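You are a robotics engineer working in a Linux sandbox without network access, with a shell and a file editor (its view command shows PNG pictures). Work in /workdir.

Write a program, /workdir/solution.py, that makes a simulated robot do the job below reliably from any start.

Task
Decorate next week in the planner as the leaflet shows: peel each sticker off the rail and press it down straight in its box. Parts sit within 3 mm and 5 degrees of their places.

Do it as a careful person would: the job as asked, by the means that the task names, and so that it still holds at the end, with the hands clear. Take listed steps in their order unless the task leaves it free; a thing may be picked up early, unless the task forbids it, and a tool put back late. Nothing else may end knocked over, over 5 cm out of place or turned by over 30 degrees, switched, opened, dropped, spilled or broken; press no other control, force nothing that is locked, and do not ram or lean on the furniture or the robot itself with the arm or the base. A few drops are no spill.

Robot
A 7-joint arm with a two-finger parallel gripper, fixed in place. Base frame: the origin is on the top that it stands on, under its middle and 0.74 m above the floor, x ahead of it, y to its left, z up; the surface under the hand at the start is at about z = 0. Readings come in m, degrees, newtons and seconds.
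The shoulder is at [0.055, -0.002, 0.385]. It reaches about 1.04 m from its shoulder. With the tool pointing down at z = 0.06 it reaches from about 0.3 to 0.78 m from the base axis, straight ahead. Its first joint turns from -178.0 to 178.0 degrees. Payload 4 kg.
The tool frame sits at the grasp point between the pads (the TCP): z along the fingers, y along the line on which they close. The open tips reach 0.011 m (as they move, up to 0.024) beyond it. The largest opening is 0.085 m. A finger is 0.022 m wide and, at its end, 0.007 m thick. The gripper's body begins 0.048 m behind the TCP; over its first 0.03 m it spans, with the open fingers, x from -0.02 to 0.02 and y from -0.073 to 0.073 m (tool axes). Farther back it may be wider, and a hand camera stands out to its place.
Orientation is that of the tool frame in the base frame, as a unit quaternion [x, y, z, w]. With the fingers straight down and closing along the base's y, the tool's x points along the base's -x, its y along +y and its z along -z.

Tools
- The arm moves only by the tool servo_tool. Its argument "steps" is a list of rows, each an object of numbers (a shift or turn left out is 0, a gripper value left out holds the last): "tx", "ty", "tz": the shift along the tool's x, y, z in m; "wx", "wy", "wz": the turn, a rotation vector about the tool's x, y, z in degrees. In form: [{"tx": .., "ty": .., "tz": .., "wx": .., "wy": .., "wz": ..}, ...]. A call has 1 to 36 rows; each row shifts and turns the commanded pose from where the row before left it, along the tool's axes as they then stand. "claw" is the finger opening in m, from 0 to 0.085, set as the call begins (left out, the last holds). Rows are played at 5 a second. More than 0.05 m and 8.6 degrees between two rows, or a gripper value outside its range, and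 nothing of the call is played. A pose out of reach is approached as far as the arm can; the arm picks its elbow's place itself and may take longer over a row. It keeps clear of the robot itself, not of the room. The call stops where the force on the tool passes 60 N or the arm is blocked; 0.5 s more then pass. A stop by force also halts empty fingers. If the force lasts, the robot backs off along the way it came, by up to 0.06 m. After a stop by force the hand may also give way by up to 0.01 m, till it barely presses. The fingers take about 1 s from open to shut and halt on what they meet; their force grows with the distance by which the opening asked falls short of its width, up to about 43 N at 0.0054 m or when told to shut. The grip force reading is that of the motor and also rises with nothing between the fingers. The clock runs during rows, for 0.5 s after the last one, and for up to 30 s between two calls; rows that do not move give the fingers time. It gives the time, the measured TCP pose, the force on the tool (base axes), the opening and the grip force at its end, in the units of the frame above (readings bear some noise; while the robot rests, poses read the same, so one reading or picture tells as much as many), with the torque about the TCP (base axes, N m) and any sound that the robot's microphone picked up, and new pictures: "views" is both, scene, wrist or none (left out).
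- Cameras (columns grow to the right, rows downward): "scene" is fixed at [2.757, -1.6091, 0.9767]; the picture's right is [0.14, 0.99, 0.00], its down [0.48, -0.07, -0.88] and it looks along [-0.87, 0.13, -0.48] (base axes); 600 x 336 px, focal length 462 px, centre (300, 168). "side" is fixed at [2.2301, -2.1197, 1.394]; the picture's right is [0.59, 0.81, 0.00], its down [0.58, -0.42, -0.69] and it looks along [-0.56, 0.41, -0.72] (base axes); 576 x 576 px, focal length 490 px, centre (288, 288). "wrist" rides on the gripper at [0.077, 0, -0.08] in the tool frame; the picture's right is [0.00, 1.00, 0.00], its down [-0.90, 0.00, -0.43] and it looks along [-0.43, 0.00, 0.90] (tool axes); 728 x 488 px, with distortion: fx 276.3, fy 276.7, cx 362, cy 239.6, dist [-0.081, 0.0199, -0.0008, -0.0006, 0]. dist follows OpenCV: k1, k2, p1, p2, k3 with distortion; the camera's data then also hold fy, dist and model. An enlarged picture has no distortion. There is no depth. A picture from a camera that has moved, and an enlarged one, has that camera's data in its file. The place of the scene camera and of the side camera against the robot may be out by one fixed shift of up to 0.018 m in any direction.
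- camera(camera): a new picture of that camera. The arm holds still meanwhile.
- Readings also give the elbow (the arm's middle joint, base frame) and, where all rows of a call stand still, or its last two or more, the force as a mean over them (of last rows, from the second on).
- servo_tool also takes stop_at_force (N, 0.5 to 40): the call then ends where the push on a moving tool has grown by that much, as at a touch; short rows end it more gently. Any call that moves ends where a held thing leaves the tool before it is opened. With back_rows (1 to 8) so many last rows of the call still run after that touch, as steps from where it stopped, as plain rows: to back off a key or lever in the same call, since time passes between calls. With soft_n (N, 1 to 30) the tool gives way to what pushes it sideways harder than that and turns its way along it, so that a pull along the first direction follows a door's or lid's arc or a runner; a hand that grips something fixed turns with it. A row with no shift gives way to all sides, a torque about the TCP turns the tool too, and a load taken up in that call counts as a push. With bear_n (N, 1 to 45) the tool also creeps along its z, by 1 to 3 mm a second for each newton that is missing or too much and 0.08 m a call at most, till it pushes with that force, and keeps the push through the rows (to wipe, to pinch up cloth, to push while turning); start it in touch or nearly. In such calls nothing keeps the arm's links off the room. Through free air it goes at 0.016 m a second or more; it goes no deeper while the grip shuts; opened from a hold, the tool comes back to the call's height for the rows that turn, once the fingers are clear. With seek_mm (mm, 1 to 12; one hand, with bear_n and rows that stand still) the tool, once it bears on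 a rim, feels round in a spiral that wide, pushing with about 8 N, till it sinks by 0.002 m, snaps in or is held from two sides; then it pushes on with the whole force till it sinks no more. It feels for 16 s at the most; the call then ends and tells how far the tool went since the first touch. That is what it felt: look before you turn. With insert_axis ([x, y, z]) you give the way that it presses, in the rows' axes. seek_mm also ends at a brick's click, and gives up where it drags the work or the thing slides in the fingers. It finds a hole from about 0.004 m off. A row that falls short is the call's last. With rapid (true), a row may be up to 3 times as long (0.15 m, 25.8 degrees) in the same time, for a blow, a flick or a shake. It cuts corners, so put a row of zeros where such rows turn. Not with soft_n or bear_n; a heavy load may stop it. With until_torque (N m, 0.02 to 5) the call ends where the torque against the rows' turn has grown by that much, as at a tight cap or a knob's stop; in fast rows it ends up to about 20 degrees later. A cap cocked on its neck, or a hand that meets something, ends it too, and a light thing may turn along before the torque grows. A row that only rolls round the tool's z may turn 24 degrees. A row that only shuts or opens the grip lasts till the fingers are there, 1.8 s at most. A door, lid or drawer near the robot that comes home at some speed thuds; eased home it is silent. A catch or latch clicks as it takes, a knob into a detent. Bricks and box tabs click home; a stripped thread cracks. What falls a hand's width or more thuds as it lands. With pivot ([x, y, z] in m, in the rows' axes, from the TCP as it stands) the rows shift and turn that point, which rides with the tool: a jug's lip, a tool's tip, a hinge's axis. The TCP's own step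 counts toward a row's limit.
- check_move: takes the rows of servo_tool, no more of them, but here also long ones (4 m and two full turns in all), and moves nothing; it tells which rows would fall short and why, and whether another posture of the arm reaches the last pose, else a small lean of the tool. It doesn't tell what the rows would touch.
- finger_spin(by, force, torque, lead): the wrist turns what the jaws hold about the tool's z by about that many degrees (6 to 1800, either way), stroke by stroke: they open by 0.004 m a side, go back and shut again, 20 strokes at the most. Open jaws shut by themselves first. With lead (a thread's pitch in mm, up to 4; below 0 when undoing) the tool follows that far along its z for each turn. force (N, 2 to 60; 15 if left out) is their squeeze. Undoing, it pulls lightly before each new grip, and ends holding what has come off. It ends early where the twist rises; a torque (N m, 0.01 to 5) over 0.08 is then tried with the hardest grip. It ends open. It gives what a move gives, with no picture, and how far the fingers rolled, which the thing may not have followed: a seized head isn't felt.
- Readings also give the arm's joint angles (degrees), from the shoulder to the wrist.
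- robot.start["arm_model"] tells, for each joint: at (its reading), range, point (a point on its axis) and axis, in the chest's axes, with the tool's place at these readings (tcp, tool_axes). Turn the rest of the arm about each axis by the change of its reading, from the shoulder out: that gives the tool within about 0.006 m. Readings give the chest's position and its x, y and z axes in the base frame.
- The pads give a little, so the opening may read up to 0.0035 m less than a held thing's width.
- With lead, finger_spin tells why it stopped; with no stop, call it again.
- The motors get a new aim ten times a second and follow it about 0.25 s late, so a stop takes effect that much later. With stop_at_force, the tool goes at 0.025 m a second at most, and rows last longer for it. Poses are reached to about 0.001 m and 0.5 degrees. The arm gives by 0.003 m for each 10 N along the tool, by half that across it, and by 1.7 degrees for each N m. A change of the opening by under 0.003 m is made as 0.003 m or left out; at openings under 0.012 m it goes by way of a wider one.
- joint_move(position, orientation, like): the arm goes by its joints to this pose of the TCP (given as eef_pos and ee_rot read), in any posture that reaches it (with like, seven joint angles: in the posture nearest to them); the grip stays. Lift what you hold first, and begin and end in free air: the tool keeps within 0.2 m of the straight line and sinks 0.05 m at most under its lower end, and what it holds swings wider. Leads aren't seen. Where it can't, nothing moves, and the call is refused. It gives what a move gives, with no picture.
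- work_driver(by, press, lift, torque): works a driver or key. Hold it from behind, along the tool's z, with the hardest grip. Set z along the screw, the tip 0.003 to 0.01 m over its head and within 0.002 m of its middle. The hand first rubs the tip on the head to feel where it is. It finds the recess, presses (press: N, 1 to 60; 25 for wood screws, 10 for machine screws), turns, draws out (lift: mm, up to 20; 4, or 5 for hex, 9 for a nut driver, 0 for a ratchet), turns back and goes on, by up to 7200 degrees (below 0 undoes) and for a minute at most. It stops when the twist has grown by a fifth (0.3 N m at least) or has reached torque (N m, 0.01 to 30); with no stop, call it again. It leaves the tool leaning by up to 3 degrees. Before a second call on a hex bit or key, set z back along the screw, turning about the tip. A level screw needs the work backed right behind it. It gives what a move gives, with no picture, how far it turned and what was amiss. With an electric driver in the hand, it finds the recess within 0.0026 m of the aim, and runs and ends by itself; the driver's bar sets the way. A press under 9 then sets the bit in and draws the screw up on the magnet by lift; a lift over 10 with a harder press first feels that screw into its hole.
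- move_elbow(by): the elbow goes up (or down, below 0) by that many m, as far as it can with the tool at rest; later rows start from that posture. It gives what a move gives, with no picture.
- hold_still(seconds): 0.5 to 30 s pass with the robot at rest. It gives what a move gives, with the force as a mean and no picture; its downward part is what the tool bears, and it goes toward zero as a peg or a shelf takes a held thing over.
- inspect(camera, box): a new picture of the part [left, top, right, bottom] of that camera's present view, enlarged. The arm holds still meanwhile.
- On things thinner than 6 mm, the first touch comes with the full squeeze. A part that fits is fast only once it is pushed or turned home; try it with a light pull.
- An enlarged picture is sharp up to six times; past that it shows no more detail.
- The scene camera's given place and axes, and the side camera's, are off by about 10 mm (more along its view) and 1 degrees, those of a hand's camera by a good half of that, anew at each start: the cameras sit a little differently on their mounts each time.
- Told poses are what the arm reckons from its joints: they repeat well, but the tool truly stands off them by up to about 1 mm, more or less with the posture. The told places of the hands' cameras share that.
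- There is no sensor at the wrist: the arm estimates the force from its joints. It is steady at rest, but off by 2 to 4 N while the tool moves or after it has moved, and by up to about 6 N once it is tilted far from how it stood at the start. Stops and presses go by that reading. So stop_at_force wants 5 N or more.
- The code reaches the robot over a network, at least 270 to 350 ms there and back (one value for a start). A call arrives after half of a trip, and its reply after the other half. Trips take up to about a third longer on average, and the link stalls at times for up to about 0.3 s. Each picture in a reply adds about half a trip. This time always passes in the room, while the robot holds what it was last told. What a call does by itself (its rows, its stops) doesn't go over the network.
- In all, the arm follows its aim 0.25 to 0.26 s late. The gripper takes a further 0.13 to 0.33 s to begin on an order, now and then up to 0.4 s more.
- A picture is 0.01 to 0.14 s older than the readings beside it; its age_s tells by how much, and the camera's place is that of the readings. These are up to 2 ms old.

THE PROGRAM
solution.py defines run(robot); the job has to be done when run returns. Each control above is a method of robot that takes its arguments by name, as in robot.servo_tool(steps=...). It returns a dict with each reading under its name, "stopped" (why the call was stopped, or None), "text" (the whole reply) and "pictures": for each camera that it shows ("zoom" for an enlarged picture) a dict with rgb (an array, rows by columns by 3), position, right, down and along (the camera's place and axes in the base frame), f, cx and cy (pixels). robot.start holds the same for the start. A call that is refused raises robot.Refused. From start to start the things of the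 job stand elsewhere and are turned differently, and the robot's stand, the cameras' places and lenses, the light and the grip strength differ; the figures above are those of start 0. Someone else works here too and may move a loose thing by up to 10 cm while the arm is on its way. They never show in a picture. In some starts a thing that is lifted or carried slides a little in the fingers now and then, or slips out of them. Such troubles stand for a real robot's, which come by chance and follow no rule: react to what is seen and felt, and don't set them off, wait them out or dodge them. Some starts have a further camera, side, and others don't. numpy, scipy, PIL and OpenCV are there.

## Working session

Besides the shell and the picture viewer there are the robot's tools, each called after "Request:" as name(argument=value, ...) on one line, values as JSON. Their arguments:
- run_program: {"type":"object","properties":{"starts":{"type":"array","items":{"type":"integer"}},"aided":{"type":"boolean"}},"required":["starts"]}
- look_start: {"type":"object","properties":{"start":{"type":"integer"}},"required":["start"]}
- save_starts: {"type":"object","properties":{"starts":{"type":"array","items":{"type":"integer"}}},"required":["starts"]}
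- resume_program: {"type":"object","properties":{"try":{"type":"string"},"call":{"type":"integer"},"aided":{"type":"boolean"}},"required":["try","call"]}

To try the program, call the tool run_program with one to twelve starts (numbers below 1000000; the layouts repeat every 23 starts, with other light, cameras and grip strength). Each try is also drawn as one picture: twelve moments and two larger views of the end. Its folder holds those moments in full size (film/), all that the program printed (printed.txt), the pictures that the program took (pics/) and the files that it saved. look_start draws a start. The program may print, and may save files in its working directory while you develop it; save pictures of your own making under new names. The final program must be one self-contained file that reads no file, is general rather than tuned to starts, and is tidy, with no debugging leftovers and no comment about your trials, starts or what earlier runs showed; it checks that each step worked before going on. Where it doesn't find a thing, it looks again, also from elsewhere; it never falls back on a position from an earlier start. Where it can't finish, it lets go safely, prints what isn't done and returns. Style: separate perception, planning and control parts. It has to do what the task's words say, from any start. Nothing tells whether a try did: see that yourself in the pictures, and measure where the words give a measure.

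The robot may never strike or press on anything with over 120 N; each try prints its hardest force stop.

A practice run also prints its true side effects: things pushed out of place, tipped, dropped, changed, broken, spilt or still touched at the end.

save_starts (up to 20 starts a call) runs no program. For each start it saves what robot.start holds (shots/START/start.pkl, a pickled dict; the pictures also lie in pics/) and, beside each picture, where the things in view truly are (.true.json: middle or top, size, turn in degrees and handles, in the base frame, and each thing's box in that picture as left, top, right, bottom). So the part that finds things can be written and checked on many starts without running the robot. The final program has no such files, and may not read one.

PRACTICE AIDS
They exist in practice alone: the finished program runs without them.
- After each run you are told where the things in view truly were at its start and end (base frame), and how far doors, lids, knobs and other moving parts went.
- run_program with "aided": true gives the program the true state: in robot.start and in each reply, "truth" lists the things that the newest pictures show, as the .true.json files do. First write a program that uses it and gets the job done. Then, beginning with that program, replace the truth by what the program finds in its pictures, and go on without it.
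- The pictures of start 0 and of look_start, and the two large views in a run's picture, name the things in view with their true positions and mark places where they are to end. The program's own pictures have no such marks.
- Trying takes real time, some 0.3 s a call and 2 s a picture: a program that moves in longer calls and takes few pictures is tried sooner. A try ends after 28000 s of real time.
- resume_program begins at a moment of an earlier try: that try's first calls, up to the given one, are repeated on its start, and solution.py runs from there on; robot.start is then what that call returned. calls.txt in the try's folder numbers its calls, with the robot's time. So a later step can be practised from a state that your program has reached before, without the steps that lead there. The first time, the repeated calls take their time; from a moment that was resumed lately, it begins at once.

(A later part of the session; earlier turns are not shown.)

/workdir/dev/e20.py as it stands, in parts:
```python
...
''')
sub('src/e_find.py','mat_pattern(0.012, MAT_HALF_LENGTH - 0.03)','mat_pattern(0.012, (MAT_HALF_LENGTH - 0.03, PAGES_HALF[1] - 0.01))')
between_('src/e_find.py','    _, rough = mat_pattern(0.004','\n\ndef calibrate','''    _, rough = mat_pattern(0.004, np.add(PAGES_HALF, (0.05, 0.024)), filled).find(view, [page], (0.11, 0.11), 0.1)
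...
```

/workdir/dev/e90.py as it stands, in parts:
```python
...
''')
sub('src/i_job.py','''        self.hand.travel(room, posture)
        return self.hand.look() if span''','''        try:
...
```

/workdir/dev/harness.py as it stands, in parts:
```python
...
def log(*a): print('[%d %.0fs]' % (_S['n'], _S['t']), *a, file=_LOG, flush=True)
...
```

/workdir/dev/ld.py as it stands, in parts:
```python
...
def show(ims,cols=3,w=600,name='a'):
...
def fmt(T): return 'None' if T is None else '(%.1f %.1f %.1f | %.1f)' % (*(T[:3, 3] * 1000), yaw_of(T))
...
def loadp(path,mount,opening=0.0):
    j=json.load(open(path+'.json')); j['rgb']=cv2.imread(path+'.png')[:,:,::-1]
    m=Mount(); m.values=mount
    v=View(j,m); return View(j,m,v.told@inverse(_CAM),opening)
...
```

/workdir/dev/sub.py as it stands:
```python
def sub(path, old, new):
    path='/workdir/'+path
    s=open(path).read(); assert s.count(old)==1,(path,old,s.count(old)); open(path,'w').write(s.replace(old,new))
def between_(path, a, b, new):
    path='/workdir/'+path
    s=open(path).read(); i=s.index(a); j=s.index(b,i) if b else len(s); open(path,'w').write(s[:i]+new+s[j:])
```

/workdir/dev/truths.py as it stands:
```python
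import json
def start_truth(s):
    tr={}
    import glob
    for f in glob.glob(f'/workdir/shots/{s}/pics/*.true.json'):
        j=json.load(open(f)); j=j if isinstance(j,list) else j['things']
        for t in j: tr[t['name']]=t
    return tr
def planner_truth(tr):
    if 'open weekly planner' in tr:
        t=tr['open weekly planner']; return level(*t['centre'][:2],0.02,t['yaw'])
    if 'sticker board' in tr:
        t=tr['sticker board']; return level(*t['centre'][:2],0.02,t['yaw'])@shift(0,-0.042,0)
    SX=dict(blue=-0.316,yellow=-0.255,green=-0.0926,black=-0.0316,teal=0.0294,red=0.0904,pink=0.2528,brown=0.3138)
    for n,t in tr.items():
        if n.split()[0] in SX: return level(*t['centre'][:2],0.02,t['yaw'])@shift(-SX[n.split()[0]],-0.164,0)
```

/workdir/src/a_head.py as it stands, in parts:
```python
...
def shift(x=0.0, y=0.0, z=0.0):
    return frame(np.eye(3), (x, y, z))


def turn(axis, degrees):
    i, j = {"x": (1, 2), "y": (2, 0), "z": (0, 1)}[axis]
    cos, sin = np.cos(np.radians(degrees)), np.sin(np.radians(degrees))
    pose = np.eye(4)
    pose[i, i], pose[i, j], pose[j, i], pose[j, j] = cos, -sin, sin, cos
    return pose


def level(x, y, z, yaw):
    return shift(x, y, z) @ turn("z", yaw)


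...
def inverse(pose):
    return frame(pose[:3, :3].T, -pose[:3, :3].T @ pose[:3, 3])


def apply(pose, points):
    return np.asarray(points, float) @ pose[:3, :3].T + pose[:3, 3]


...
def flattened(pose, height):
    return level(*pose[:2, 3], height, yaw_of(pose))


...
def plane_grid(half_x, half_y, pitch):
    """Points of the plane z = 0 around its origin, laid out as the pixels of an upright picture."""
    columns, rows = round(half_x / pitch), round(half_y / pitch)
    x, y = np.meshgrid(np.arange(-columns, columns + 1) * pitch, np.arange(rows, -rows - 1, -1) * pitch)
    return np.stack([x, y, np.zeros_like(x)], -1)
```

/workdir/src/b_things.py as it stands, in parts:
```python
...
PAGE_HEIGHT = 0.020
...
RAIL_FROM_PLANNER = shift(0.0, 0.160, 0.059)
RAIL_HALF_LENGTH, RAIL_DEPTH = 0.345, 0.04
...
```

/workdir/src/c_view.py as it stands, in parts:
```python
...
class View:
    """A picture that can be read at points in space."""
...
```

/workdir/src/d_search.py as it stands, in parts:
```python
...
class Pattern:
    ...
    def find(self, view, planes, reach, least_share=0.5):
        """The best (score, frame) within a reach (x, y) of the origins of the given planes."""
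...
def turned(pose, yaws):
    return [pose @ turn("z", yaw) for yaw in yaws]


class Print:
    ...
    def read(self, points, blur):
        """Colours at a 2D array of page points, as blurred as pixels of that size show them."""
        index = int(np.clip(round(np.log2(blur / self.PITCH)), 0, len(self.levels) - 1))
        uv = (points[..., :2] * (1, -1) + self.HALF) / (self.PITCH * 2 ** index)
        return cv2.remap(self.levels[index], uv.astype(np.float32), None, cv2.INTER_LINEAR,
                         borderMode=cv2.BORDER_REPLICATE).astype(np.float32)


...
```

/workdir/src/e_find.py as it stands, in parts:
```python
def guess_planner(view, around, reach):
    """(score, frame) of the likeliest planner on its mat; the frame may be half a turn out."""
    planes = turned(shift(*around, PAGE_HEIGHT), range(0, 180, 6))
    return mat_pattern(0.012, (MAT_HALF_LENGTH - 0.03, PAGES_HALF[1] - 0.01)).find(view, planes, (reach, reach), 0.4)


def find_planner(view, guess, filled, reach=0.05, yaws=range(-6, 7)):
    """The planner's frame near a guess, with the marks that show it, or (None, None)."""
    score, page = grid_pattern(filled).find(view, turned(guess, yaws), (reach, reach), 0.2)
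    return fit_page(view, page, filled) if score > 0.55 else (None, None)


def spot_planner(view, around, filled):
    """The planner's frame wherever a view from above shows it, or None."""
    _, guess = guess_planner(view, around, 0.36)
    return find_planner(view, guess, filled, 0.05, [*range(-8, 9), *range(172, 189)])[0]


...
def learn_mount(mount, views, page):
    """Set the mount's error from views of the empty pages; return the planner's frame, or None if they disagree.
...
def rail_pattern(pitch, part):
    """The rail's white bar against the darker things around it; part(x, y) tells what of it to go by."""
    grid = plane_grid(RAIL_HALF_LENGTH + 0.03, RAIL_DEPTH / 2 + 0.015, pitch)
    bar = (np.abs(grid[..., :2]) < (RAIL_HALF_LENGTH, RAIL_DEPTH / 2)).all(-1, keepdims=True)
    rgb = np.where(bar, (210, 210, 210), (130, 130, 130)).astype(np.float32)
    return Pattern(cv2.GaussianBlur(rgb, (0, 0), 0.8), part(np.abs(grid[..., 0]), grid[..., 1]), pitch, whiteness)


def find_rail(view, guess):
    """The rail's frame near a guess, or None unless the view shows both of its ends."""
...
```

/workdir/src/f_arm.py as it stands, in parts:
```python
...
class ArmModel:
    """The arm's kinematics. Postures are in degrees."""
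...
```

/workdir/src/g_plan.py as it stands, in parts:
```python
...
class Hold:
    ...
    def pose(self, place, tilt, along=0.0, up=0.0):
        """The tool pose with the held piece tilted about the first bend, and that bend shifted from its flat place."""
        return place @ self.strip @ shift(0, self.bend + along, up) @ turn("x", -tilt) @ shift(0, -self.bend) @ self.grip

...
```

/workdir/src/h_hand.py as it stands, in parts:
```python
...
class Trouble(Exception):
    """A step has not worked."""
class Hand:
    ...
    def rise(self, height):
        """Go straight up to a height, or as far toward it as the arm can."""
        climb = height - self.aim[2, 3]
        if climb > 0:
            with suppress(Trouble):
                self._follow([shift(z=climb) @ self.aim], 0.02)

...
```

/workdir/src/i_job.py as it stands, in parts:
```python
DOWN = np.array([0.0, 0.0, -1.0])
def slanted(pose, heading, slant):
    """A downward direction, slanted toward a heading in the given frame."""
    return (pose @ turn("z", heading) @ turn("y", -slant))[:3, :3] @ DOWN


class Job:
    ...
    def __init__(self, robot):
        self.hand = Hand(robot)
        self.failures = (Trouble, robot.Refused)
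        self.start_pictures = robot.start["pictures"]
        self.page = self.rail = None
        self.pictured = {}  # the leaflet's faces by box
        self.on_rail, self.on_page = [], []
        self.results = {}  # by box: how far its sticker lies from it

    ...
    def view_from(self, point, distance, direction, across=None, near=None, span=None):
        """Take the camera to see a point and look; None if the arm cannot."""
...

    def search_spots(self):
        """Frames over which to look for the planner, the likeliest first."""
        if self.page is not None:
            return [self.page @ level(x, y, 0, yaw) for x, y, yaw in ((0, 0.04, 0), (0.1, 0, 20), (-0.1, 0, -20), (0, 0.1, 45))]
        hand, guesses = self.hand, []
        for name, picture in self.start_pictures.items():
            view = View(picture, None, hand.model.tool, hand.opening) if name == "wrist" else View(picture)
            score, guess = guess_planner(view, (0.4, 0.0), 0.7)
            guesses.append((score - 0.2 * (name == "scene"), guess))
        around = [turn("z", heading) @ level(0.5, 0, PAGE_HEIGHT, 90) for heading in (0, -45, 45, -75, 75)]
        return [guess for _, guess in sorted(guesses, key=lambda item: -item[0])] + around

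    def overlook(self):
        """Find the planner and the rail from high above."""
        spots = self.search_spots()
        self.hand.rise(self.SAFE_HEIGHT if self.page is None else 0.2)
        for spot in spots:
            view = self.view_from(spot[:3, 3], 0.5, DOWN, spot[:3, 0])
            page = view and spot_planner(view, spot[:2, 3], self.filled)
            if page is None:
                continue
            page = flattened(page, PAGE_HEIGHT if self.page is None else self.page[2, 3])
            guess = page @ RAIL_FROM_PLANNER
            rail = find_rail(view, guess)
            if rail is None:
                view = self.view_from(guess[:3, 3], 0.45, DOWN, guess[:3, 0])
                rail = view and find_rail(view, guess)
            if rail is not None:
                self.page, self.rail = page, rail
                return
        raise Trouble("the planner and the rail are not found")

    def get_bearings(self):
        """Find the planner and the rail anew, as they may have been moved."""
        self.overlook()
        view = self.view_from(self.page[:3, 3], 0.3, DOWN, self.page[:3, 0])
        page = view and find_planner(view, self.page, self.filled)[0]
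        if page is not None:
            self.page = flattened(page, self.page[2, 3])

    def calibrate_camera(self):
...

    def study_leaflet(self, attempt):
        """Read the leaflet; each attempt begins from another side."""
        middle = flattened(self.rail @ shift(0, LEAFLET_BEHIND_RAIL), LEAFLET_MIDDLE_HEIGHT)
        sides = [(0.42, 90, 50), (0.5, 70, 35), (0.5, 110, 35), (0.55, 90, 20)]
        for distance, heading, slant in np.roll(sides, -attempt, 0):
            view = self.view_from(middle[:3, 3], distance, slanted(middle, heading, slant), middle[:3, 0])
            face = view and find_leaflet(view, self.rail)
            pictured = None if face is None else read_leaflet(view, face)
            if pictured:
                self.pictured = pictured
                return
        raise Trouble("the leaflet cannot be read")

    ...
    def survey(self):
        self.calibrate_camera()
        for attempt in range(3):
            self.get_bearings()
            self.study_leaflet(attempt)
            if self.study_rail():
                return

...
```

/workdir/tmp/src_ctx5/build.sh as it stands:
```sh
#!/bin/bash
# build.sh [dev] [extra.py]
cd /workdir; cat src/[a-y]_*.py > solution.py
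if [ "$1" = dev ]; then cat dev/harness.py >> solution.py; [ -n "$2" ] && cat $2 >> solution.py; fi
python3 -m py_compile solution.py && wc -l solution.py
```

```bash
cd /workdir; for s in 393 48 62 41 64; do echo == $s; grep -h "STOP\|TROUBLE\|REFUSED\|presses\|end real\|plan " runs/042_start$s/log.txt | cut -c1-200; done; python3 dev/sm.py 042 all
```

```text
== 393
[1 1s] STOP servo_tool stopped in row 2: the arm was blocked (arm near the robot's body); the commanded pose is n [-0.6, -1.0, 0.8]
[1 1s] TROUBLE something is in the arm's way
[28 60s] plan 0/-18 side -1 tilts 55/68 [ 55.  39.   1. 140. 111. -39.  66.]
[70 156s] presses 1.7/5.2/10 -0.6/7.1/13 -0.6/7.1/12 -0.7/7.0/14 -0.7/7.0/12 -0.7/7.0/12 -0.6/7.1/12 -0.7/7.0/13
[70 156s] TROUBLE time cap
[72 161s] end real 304
== 48
[30 64s] plan 0/-18 side -1 tilts 55/68 [ 55.  39.   1. 141. 111. -39.  66.]
[80 174s] presses 0.7/4.2/10 -0.7/7.0/13 -0.7/7.0/13 -0.9/6.8/13 -0.8/6.9/14 -0.8/6.9/14 -0.8/6.9/14 -0.8/6.9/13
[80 174s] TROUBLE time cap
[82 180s] end real 402
== 62
[29 79s] plan 0/-18 side -1 tilts 18/68 [-25.  71.   1. 131. 127. -58. 103.]
[71 177s] presses 0.5/4.0/6 -0.5/7.2/14 -0.4/7.3/13 -0.3/7.4/13 -0.3/7.4/13 -0.6/7.1/13 -0.4/7.3/12 -0.3/7.4/14
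[71 177s] TROUBLE time cap
[73 183s] end real 323
== 41
[32 70s] plan 0/-21 side -1 tilts 55/68 [ 55.  40.   1. 138. 117. -41.  60.]
[74 163s] presses 1.9/5.4/8 -1.0/6.7/12 -1.0/6.7/14 -0.9/6.8/14 -1.0/6.7/15 -1.2/6.5/14 -1.0/6.7/14 -1.0/6.7/14
[74 163s] TROUBLE time cap
[76 169s] end real 321
== 64
[54 117s] plan 0/-18 side -1 tilts 55/68 [ 55.  39.   1. 141. 110. -39.  66.]
[105 227s] presses -2.8/2.7/5 -0.6/7.1/13 -0.7/7.0/14 -0.5/7.2/13 -0.6/7.1/11 -0.6/7.1/13 -0.6/7.1/13 -0.7/7.0/13
[105 227s] TROUBLE time cap
[107 233s] end real 500
## 042_start25 survey calls [38 ['TROUBLE the planner and the rail are not found'] [38 92s] end real 122
## 042_start41 survey calls [32 [] [76 169s] end real 321
   blue 0/-21-55/68 S-0.3,-0.3,0.4 o-0.3,-0.3,0.4 o-0.3,-0.3,0.4 L-0.5,-0.5,0.4 L-0.5,-0.5,0.4 TRUE-1,-0.1,0
## 042_start48 survey calls [30 [] [82 180s] end real 402
   blue 0/-18-55/68 S0.8,-5.5,0.4 S-0.3,-1.7,-0.8 S0.2,0,0.4 o0.3,1.5,-0.4 o0.3,1.5,0 L0,1.2,-0.4 L0,1.2,-0.4 TRUE0.5,1.3,0
## 042_start62 survey calls [29 [] [73 183s] end real 323
   blue 0/-18-18/68 S1.3,-0.7,-0.4 o1,-1,-0.8 o1,-1,-0.8 L1,-1,-0.8 L1,-1,-0.8 TRUE1,-1.3,-1
## 042_start64 survey calls [54 [] [107 233s] end real 500
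   blue 0/-18-55/68 S0,-5.2,0.4 S0.2,-1.7,-0.4 S0.5,-0.7,-0.4 o0.2,-0.7,-0.4 o0.5,-0.7,0.4 L0,-1,0 L0.2,-1,-0.4 TRUE-0.3,-0.8,0
## 042_start393 survey calls [28 ["TROUBLE something is in the arm's way"] [72 161s] end real 304
   blue 0/-18-55/68 <TEXT joint_move stops so far> <TEXT joint_move stops so far> <TEXT joint_move stops so far> <TEXT joint_move stops so far> <TEXT joint_move stops so far> <TEXT joint_move stops so far> <TEXT servo_tool stops so far> <TEXT servo_tool stops so far> <TEXT servo_tool stops so far> <TEXT servo_tool stops so far> <TEXT servo_tool stops so far> <TEXT servo_tool stops so far> <TEXT servo_tool stops so far> <TEXT servo_tool stops so far> S1.3,-0.7,0.4 <TEXT servo_tool stops so far> <TEXT servo_tool stops so far> o1.3,-0.7,0.4 <TEXT servo_tool stops so far> o1,-0.8,-0.4 <TEXT servo_tool stops so far> <TEXT servo_tool stops so far> <TEXT servo_tool stops so far> <TEXT joint_move stops so far> <TEXT joint_move stops so far> <TEXT joint_move stops so far> L1,-0.7,0.4 <TEXT servo_tool stops so far> <TEXT servo_tool stops so far> <TEXT servo_tool stops so far> <TEXT servo_tool stops so far> <TEXT servo_tool stops so far> <TEXT servo_tool stops so far> <TEXT servo_tool stops so far> <TEXT servo_tool stops so far> <TEXT servo_tool stops so far> L1,-0.7,0.4 <TEXT servo_tool stops so far> <TEXT servo_tool stops so far> TRUE1.2,-0.8,0
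```

```bash
cd /workdir; ls runs/042_start25/pics | head -50 | tr '\n' ' '; grep -v "guess\|planner" runs/042_start64/log.txt | cut -c1-150 | head -30; cd dev; cat > t70.py <<'EOF'
exec(open('ld.py').read())
d='/workdir/runs/042_start25/pics/'
fs=sorted(glob.glob(d+'*wrist.png'))
print(fs)
show([cv2.imread(f)[:,:,::-1] for f in [fs[1],fs[2],fs[6],fs[-3]]],2,728)
EOF
python3 t70.py
```

```text
000_scene.json 000_scene.png 000_side.json 000_side.png 000_wrist.json 000_wrist.png 004_wrist.json 004_wrist.png 006_wrist.json 006_wrist.png 009_wrist.json 009_wrist.png 011_wrist.json 011_wrist.png 014_wrist.json 014_wrist.png 016_wrist.json 016_wrist.png 019_wrist.json 019_wrist.png 023_wrist.json 023_wrist.png 028_wrist.json 028_wrist.png 032_wrist.json 032_wrist.png 035_wrist.json 035_wrist.png 040_wrist.json 040_wrist.png 046_wrist.json 046_wrist.png 049_wrist.json 049_wrist.png [3 5s] spot (338.9 398.1 26.9 | 45.5) true (334.0 402.0 20.0 | 45.0)
[3 5s] rail at None 0.27
[5 8s] rail at None 0.58
[7 11s] spot (338.8 398.1 27.0 | 45.5) true (334.0 402.0 20.0 | 45.0)
[7 11s] rail at None -1.00
[9 15s] rail at None 0.58
[11 18s] spot (338.9 398.4 27.1 | 45.5) true (334.0 402.0 20.0 | 45.0)
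[11 18s] rail at None -1.00
[13 22s] rail at None 0.59
[16 28s] spot (322.7 404.2 28.2 | 45.6) true (334.0 402.0 20.0 | 45.0)
[16 28s] rail at None 0.24
[19 35s] rail at None 0.58
[23 45s] spot None true (334.0 402.0 20.0 | 45.0)
[26 52s] spot (327.8 400.8 27.5 | 45.4) true (334.0 402.0 20.0 | 45.0)
[26 52s] rail at None 0.33
[28 59s] rail at (4.1 -9.9 0.0 | 0.2) 0.84
[40 83s] calib [-0.57 -7.33  3.31  2.67  0.6   8.72] (335.2 403.2 20.7 | 45.0) misfit 0.3
[40 83s] calib [-0.57 -7.33  3.31  2.66  0.6   8.69] (335.2 403.2 20.7 | 45.0) misfit 0.3
[43 90s] spot (334.4 403.2 20.6 | 45.0) true (334.0 402.0 20.0 | 45.0)
[43 90s] rail at (1.0 0.0 0.0 | -0.0) 0.86
[47 99s] leaflet (17.7 150.2 46.5 | 3.0) 0.78
[47 99s] read None
[49 105s] leaflet (15.7 150.1 46.5 | 3.0) 0.79
[49 105s] read 10
[51 110s] rail -316.1/2.8/-0.3 -255.5/2.5/0.3 -174.3/1.8/0.3 -93.0/3.2/-0.3 -31.8/3.3/0.3 29.3/3.0/-0.0 88.7/2.8/-0.3 171.3/1.3/-0.0 252.7/3.2/-0.6
[51 110s] assign ['blue', 'yellow', 'purple', 'green', 'black', 'teal', 'red', 'orange', 'pink'] left ['TUE row 1']
[54 117s] rail -93.2/3.2/-0.0 -32.0/3.3/-0.0 29.0/3.2/0.3 88.3/3.0/0.3 171.7/1.8/-0.0 252.8/3.2/-0.0 313.7/3.2/-0.3
[54 117s] assign ['blue', 'yellow', 'purple', 'green', 'black', 'teal', 'red', 'orange', 'pink', 'brown'] left []
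[54 117s] ===== blue real 156
[54 117s] plan 0/-18 side -1 tilts 55/68 [ 55.  39.   1. 141. 110. -39.  66.]
['/workdir/runs/042_start25/pics/000_wrist.png', '/workdir/runs/042_start25/pics/004_wrist.png', '/workdir/runs/042_start25/pics/006_wrist.png', '/workdir/runs/042_start25/pics/009_wrist.png', '/workdir/runs/042_start25/pics/011_wrist.png', '/workdir/runs/042_start25/pics/014_wrist.png', '/workdir/runs/042_start25/pics/016_wrist.png', '/workdir/runs/042_start25/pics/019_wrist.png', '/workdir/runs/042_start25/pics/023_wrist.png', '/workdir/runs/042_start25/pics/028_wrist.png', '/workdir/runs/042_start25/pics/032_wrist.png', '/workdir/runs/042_start25/pics/035_wrist.png', '/workdir/runs/042_start25/pics/040_wrist.png', '/workdir/runs/042_start25/pics/046_wrist.png', '/workdir/runs/042_start25/pics/049_wrist.png']
```

View /workdir/pics/a.png

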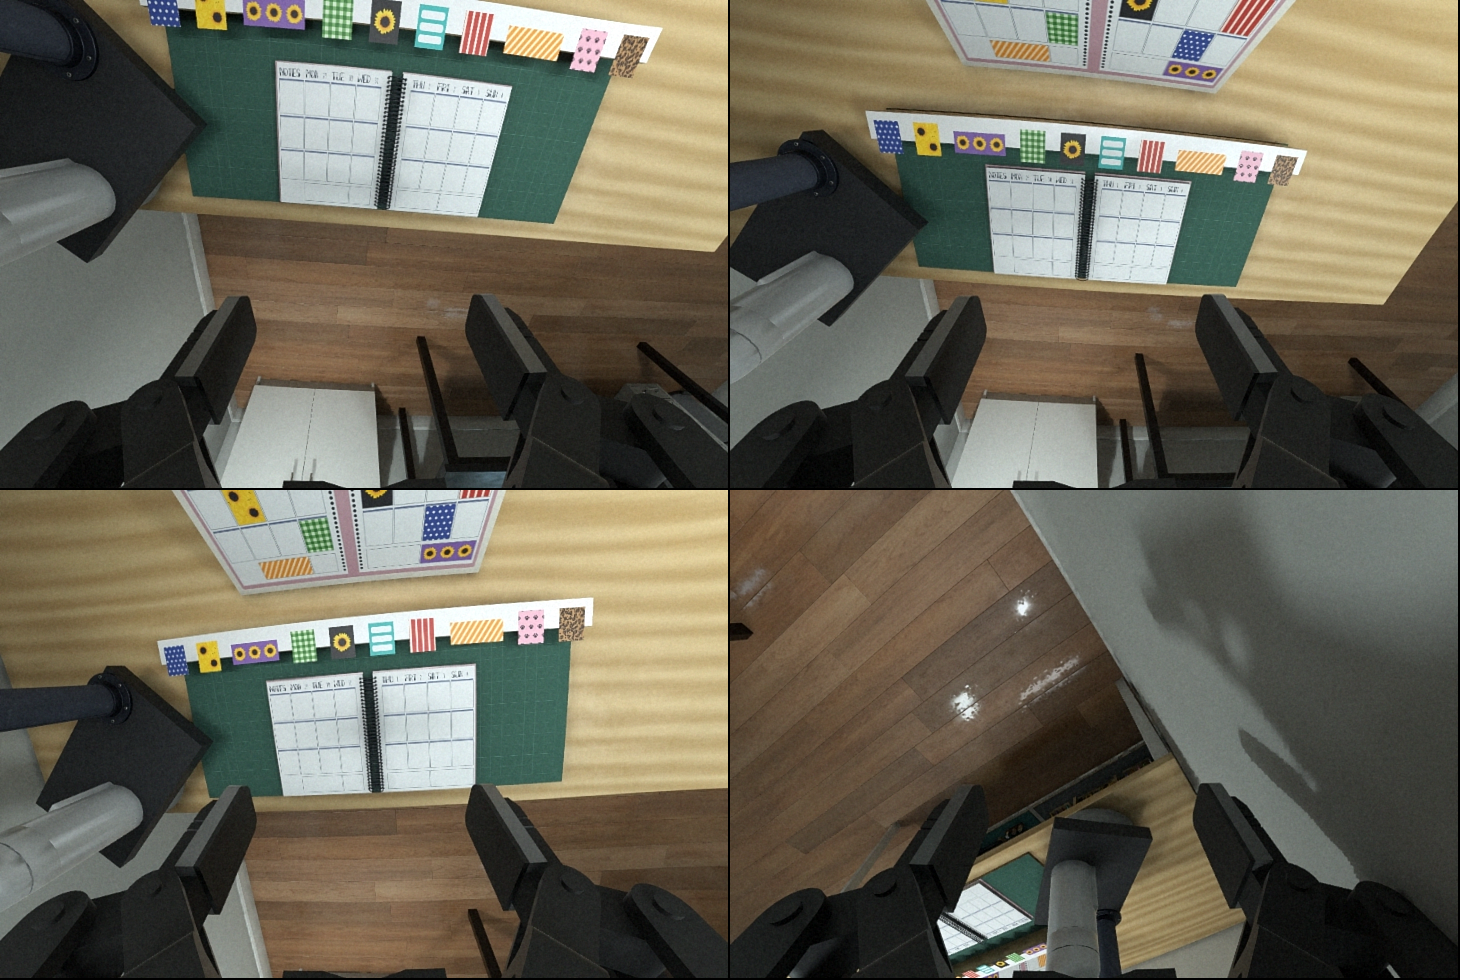

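```bash
cd /workdir/dev; cat > t71.py <<'EOF'
exec(open('ld.py').read())
def stages(view,guess):
    st = [(0.004, lambda x, y: x >= 0, range(-20, 21), (0.13, 0.12), 0.6, 0.35),
              (0.001, lambda x, y: y > 0.011, np.arange(-2, 2.1, 0.2), (0.002, 0.012), 0.4, 0.6),
              (0.001, lambda x, y: (y > 0.011) & (x > RAIL_HALF_LENGTH - 0.03), [0], (0.08, 0.001), 0.8, 0.6)]
    middle = guess @ shift(0, RAIL_DEPTH / 2); out=[]
    for pitch, part, yaws, reach, least_share, least_score in st:
        score, middle = rail_pattern(pitch, part).find(view, turned(middle, yaws), reach, least_share)
        out.append('%.2f %s'%(score,fmt(inverse(guess@shift(0,0.02))@middle)))
    return out,middle
ims=[]
for f,P in (('042_start25/pics/006',(321.6,403,27.4)),('042_start25/pics/019',(340.2,407.2,32.4)),('042_start64/pics/006',(338.9,398.1,26.9))):
    v=loadp('/workdir/runs/%s_wrist'%f,np.zeros(6),0.085)
    for z in (20,P[2]):
        g=level(P[0]/1000,P[1]/1000,z/1000,45)@RAIL_FROM_PLANNER
        o,m=stages(v,g); print(f,z,o)
        ims.append(v.read(apply(m,plane_grid(0.38,0.04,0.0005)))[0])
show(ims,1,1500)
EOF
python3 t71.py
```

```text
042_start25/pics/006 20 ['0.59 (100.0 -0.0 0.0 | -0.0)', '0.78 (98.0 -0.0 0.0 | -0.0)', '0.54 (18.0 -1.0 0.0 | -0.0)']
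042_start25/pics/006 27.4 ['0.59 (-4.0 -0.0 0.0 | -0.0)', '0.87 (-3.0 0.0 0.0 | -0.0)', '0.74 (-2.0 0.0 0.0 | -0.0)']
042_start25/pics/019 20 ['0.24 (-114.8 -132.7 0.0 | 6.0)', '0.49 (-116.6 -134.9 0.0 | 4.0)', '0.04 (-196.5 -139.4 0.0 | 4.0)']
042_start25/pics/019 32.4 ['0.12 (-118.5 -86.1 0.0 | -19.0)', '0.17 (-122.0 -90.2 0.0 | -19.4)', '0.12 (-132.7 -87.5 0.0 | -19.4)']
042_start64/pics/006 20 ['0.62 (-40.0 0.0 0.0 | -0.0)', '0.85 (-38.0 0.0 0.0 | 0.6)', '0.84 (-2.0 -0.6 0.0 | 0.6)']
042_start64/pics/006 26.9 ['0.61 (0.0 0.0 0.0 | -0.0)', '0.89 (-1.0 -0.0 0.0 | 0.6)', '0.91 (-1.0 -0.0 0.0 | 0.6)']
```

Request:
save_starts(starts=[25,26,27,29,30,31,32,33,34,35,36,37,38,40,43,44,45,46,47,49])

```text
shots/25: start.pkl, pics/000_scene.true.json, pics/000_wrist.true.json, pics/000_side.true.json
shots/26: start.pkl, pics/000_scene.true.json, pics/000_wrist.true.json, pics/000_side.true.json
shots/27: start.pkl, pics/000_scene.true.json, pics/000_wrist.true.json, pics/000_side.true.json
shots/29: start.pkl, pics/000_scene.true.json, pics/000_wrist.true.json, pics/000_side.true.json
shots/30: start.pkl, pics/000_scene.true.json, pics/000_wrist.true.json, pics/000_side.true.json
shots/31: start.pkl, pics/000_scene.true.json, pics/000_wrist.true.json, pics/000_side.true.json
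shots/32: start.pkl, pics/000_scene.true.json, pics/000_wrist.true.json, pics/000_side.true.json
shots/33: start.pkl, pics/000_scene.true.json, pics/000_wrist.true.json, pics/000_side.true.json
shots/34: start.pkl, pics/000_scene.true.json, pics/000_wrist.true.json, pics/000_side.true.json
start 35: the simulator could not run this start; take another
shots/36: start.pkl, pics/000_scene.true.json, pics/000_wrist.true.json, pics/000_side.true.json
start 37: the simulator could not run this start; take another
shots/38: start.pkl, pics/000_scene.true.json, pics/000_wrist.true.json, pics/000_side.true.json
start 40: the simulator could not run this start; take another
shots/43: start.pkl, pics/000_scene.true.json, pics/000_wrist.true.json, pics/000_side.true.json
shots/44: start.pkl, pics/000_scene.true.json, pics/000_wrist.true.json, pics/000_side.true.json
shots/45: start.pkl, pics/000_scene.true.json, pics/000_wrist.true.json, pics/000_side.true.json
shots/46: start.pkl, pics/000_scene.true.json, pics/000_wrist.true.json, pics/000_side.true.json
shots/47: start.pkl, pics/000_scene.true.json, pics/000_wrist.true.json, pics/000_side.true.json
shots/49: start.pkl, pics/000_scene.true.json, pics/000_wrist.true.json, pics/000_side.true.json
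```

```bash
cd /workdir/dev; cat > t72.py <<'EOF'
exec(open('ld.py').read()); exec(open('truths.py').read())
good={};bad={}
for s in sorted(map(int,os.listdir('../shots'))):
    if not os.path.exists(f'../shots/{s}/start.pkl'): continue
    st=pickle.load(open(f'../shots/{s}/start.pkl','rb')); P=planner_truth(start_truth(s))
    if P is None:
        for k in range(s%23,60,23):
            if os.path.exists(f'../shots/{k}/start.pkl') and P is None: P=planner_truth(start_truth(k))
    m=ArmModel(st); out=[]
    for n,p in st['pictures'].items():
        v=View(p,None,m.tool,0.085) if n=='wrist' else View(p)
        sc,g=guess_planner(v,(0.4,0),0.7)
        d=np.hypot(*(g[:2,3]-P[:2,3])) if P is not None else -1
        (good if d<0.2 else bad).setdefault(n,[]).append(round(sc,2)); out.append('%s %.2f%s'%(n[:2],sc,'' if d<0.2 else '!'))
    print(s,*out,end=' | ')
print()
for n in good: print(n,'good',sorted(good[n]),'\n   bad',sorted(bad.get(n,[])))
EOF
python3 t72.py
```

```text
0 sc 0.86 wr 0.90 si 0.93 | 1 sc 0.95 wr 0.89 si 0.86 | 2 sc 0.46! wr 0.83 si 0.92 | 3 sc 0.94 wr 0.90 si 0.94 | 4 sc 0.93 wr 0.61! si 0.88 | 5 sc 0.94 wr 0.71 si 0.94 | 6 sc 0.94 wr 0.80 si 0.91 | 7 sc 0.91 wr 0.72 si 0.91 | 8 sc 0.90 wr 0.82 si 0.67 | 9 sc 0.92 wr 0.93 si 0.93 | 10 sc 0.89 wr 0.61 si 0.89 | 11 sc 0.78 wr 0.79 si 0.94 | 12 sc 0.96 wr 0.91 si 0.94 | 13 sc 0.70 wr 0.77 si 0.91 | 14 sc 0.93 wr 0.91 si 0.88 | 15 sc 0.95 wr 0.55 si 0.90 | 16 sc 0.83 wr 0.78 si 0.94 | 17 sc 0.72! wr 0.85 si 0.93 | 18 sc 0.91 wr 0.55! si 0.93 | 19 sc 0.78 wr 0.84 si 0.86 | 20 sc 0.92 wr 0.90 si 0.92 | 21 sc 0.74 wr 0.87 si 0.89 | 22 sc 0.85 wr 0.86 si 0.94 | 23 sc 0.80 wr 0.87 si 0.95 | 25 sc 0.80 wr 0.62 si 0.87 | 26 sc 0.72 wr 0.65 si 0.93 | 27 sc 0.91 wr 0.61! si 0.89 | 29 sc 0.95 wr 0.80 si 0.92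 | 30 sc 0.96 wr 0.81 si 0.93 | 31 sc 0.89 wr 0.87 si 0.93 | 32 sc 0.65! wr 0.71 si 0.93 | 33 sc 0.91 wr 0.93 si 0.92 | 34 sc 0.96 wr 0.58! si 0.95 | 36 sc 0.95 wr 0.78 si 0.94 | 38 sc 0.96 wr 0.88 si 0.93 | 43 sc 0.96 wr 0.62 si 0.94 | 44 sc 0.93 wr 0.91 si 0.90 | 45 sc 0.84 wr 0.87 si 0.85 | 46 sc 0.81 wr 0.91 si 0.91 | 47 sc 0.95 wr 0.75 si 0.89 | 49 sc 0.97 wr 0.94 si 0.95 | 393 sc 0.91 wr 0.72 si 0.90 | 
scene good [0.7, 0.72, 0.74, 0.78, 0.78, 0.8, 0.8, 0.81, 0.83, 0.84, 0.85, 0.86, 0.89, 0.89, 0.9, 0.91, 0.91, 0.91, 0.91, 0.91, 0.92, 0.92, 0.93, 0.93, 0.93, 0.94, 0.94, 0.94, 0.95, 0.95, 0.95, 0.95, 0.95, 0.96, 0.96, 0.96, 0.96, 0.96, 0.97] 
   bad [0.46, 0.65, 0.72]
wrist good [0.55, 0.61, 0.62, 0.62, 0.65, 0.71, 0.71, 0.72, 0.72, 0.75, 0.77, 0.78, 0.78, 0.79, 0.8, 0.8, 0.81, 0.82, 0.83, 0.84, 0.85, 0.86, 0.87, 0.87, 0.87, 0.87, 0.88, 0.89, 0.9, 0.9, 0.9, 0.91, 0.91, 0.91, 0.91, 0.93, 0.93, 0.94] 
   bad [0.55, 0.58, 0.61, 0.61]
side good [0.67, 0.85, 0.86, 0.86, 0.87, 0.88, 0.88, 0.89, 0.89, 0.89, 0.89, 0.9, 0.9, 0.9, 0.91, 0.91, 0.91, 0.91, 0.92, 0.92, 0.92, 0.92, 0.93, 0.93, 0.93, 0.93, 0.93, 0.93, 0.93, 0.93, 0.93, 0.94, 0.94, 0.94, 0.94, 0.94, 0.94, 0.94, 0.94, 0.95, 0.95, 0.95] 
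   bad []
```

```bash
cd /workdir/dev; cat > e91.py <<'EOF'
from sub import *
sub('src/e_find.py','''def find_planner(view''','''def likely_planners(views, least_score):
    """Frames of what looks like the planner in front of the robot, the likeliest first."""
    guesses = [guess_planner(view, (0.4, 0.0), 0.7) for view in views if view]
    return [guess for score, guess in sorted(guesses, key=lambda item: -item[0]) if score > least_score]


def find_planner(view''')
sub('src/i_job.py','''        self.start_pictures = robot.start["pictures"]
''','''        self.start_views = [View(picture, None, self.hand.pose if name == "wrist" else None, self.hand.opening)
                            for name, picture in robot.start["pictures"].items()]
''')
between_('src/i_job.py','    def search_spots','    def study_leaflet','''    def search_spots(self):
        """Frames over which to look for the planner, the likeliest first."""
        if self.page is not None:
            yield from [self.page @ level(x, y, 0, yaw) for x, y, yaw in ((0, 0.04, 0), (0.1, 0, 20), (-0.1, 0, -20), (0, 0.1, 45))]
            return
        yield from likely_planners(self.start_views, 0.75)
        for heading in (0, 45, -45):  # look out from over the robot's own stand, as walls may be near
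            ahead = turn("z", heading) @ shift(0.55, 0, PAGE_HEIGHT)
            yield from likely_planners([self.view_from(ahead[:3, 3], 0.6, slanted(ahead, 0, 25), ahead[:3, 1])], 0.6)

    def overlooks(self):
        """Views from high above in which the planner is found."""
        self.hand.rise(self.SAFE_HEIGHT if self.page is None else 0.2)
        for spot in self.search_spots():
            view = self.view_from(spot[:3, 3], 0.5, DOWN, spot[:3, 0])
            page = view and spot_planner(view, spot[:2, 3], self.filled)
            if page is not None:
                self.page = flattened(page, PAGE_HEIGHT if self.page is None else self.page[2, 3])
                yield view

    def calibrate_camera(self):
        """Learn how the wrist camera sits from views of the pages from several sides."""
        for attempt in range(4):
            if next(self.overlooks(), None) is None:
                raise Trouble("the planner is not found")
            self.rail = self.page @ RAIL_FROM_PLANNER
            views = [self.view_from(self.page[:3, 3], 0.26, slanted(self.page, 144 * i + 18 * attempt, 25), (self.page @ turn("z", 45 * i))[:3, 0])
                     for i in range(5)]
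            page = learn_mount(self.hand.mount, [view for view in views if view], self.page)
            if page is not None:
                self.page = page
                return
        raise Trouble("the views of the planner do not agree")

    def get_bearings(self):
        """Find the planner and the rail anew, as they may have been moved."""
        for view in self.overlooks():
            guess = self.page @ RAIL_FROM_PLANNER
            rail = find_rail(view, guess)
            if rail is None:
                view = self.view_from(guess[:3, 3], 0.45, DOWN, guess[:3, 0])
                rail = view and find_rail(view, guess)
            if rail is not None:
                self.rail = rail
                break
        else:
            raise Trouble("the planner and the rail are not found")
        view = self.view_from(self.page[:3, 3], 0.3, DOWN, self.page[:3, 0])
        page = view and find_planner(view, self.page, self.filled)[0]
        if page is not None:
            self.page = flattened(page, self.page[2, 3])

''')
EOF
python3 e91.py; cd ..; cat > tmp/exp43.py <<'EOF'
def decorate(job):
    if int(abs(job.hand.pose[0, 3]) * 1e4) % 2: job.start_views = []; log('NO START VIEWS')
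    job.survey()
Job.decorate = decorate
Job.report = lambda j: 0
EOF
src/build.sh dev tmp/exp43.py; cd dev; python3 fake.py 2 0 | cut -c1-100
```

```text
1717 solution.py
2 10/10 t596 cpu6 st1.0 blu -18p55, yel -25, gre 0, bla 0, tea -8, red 0, pin 15, bro 18, pur L8l86,
0 10/10 t621 cpu5 st0.5 blu 45, yel 0, gre 15, bla 15, tea 15, red 38, pin 45, bro 55, pur R-8l56, o
```

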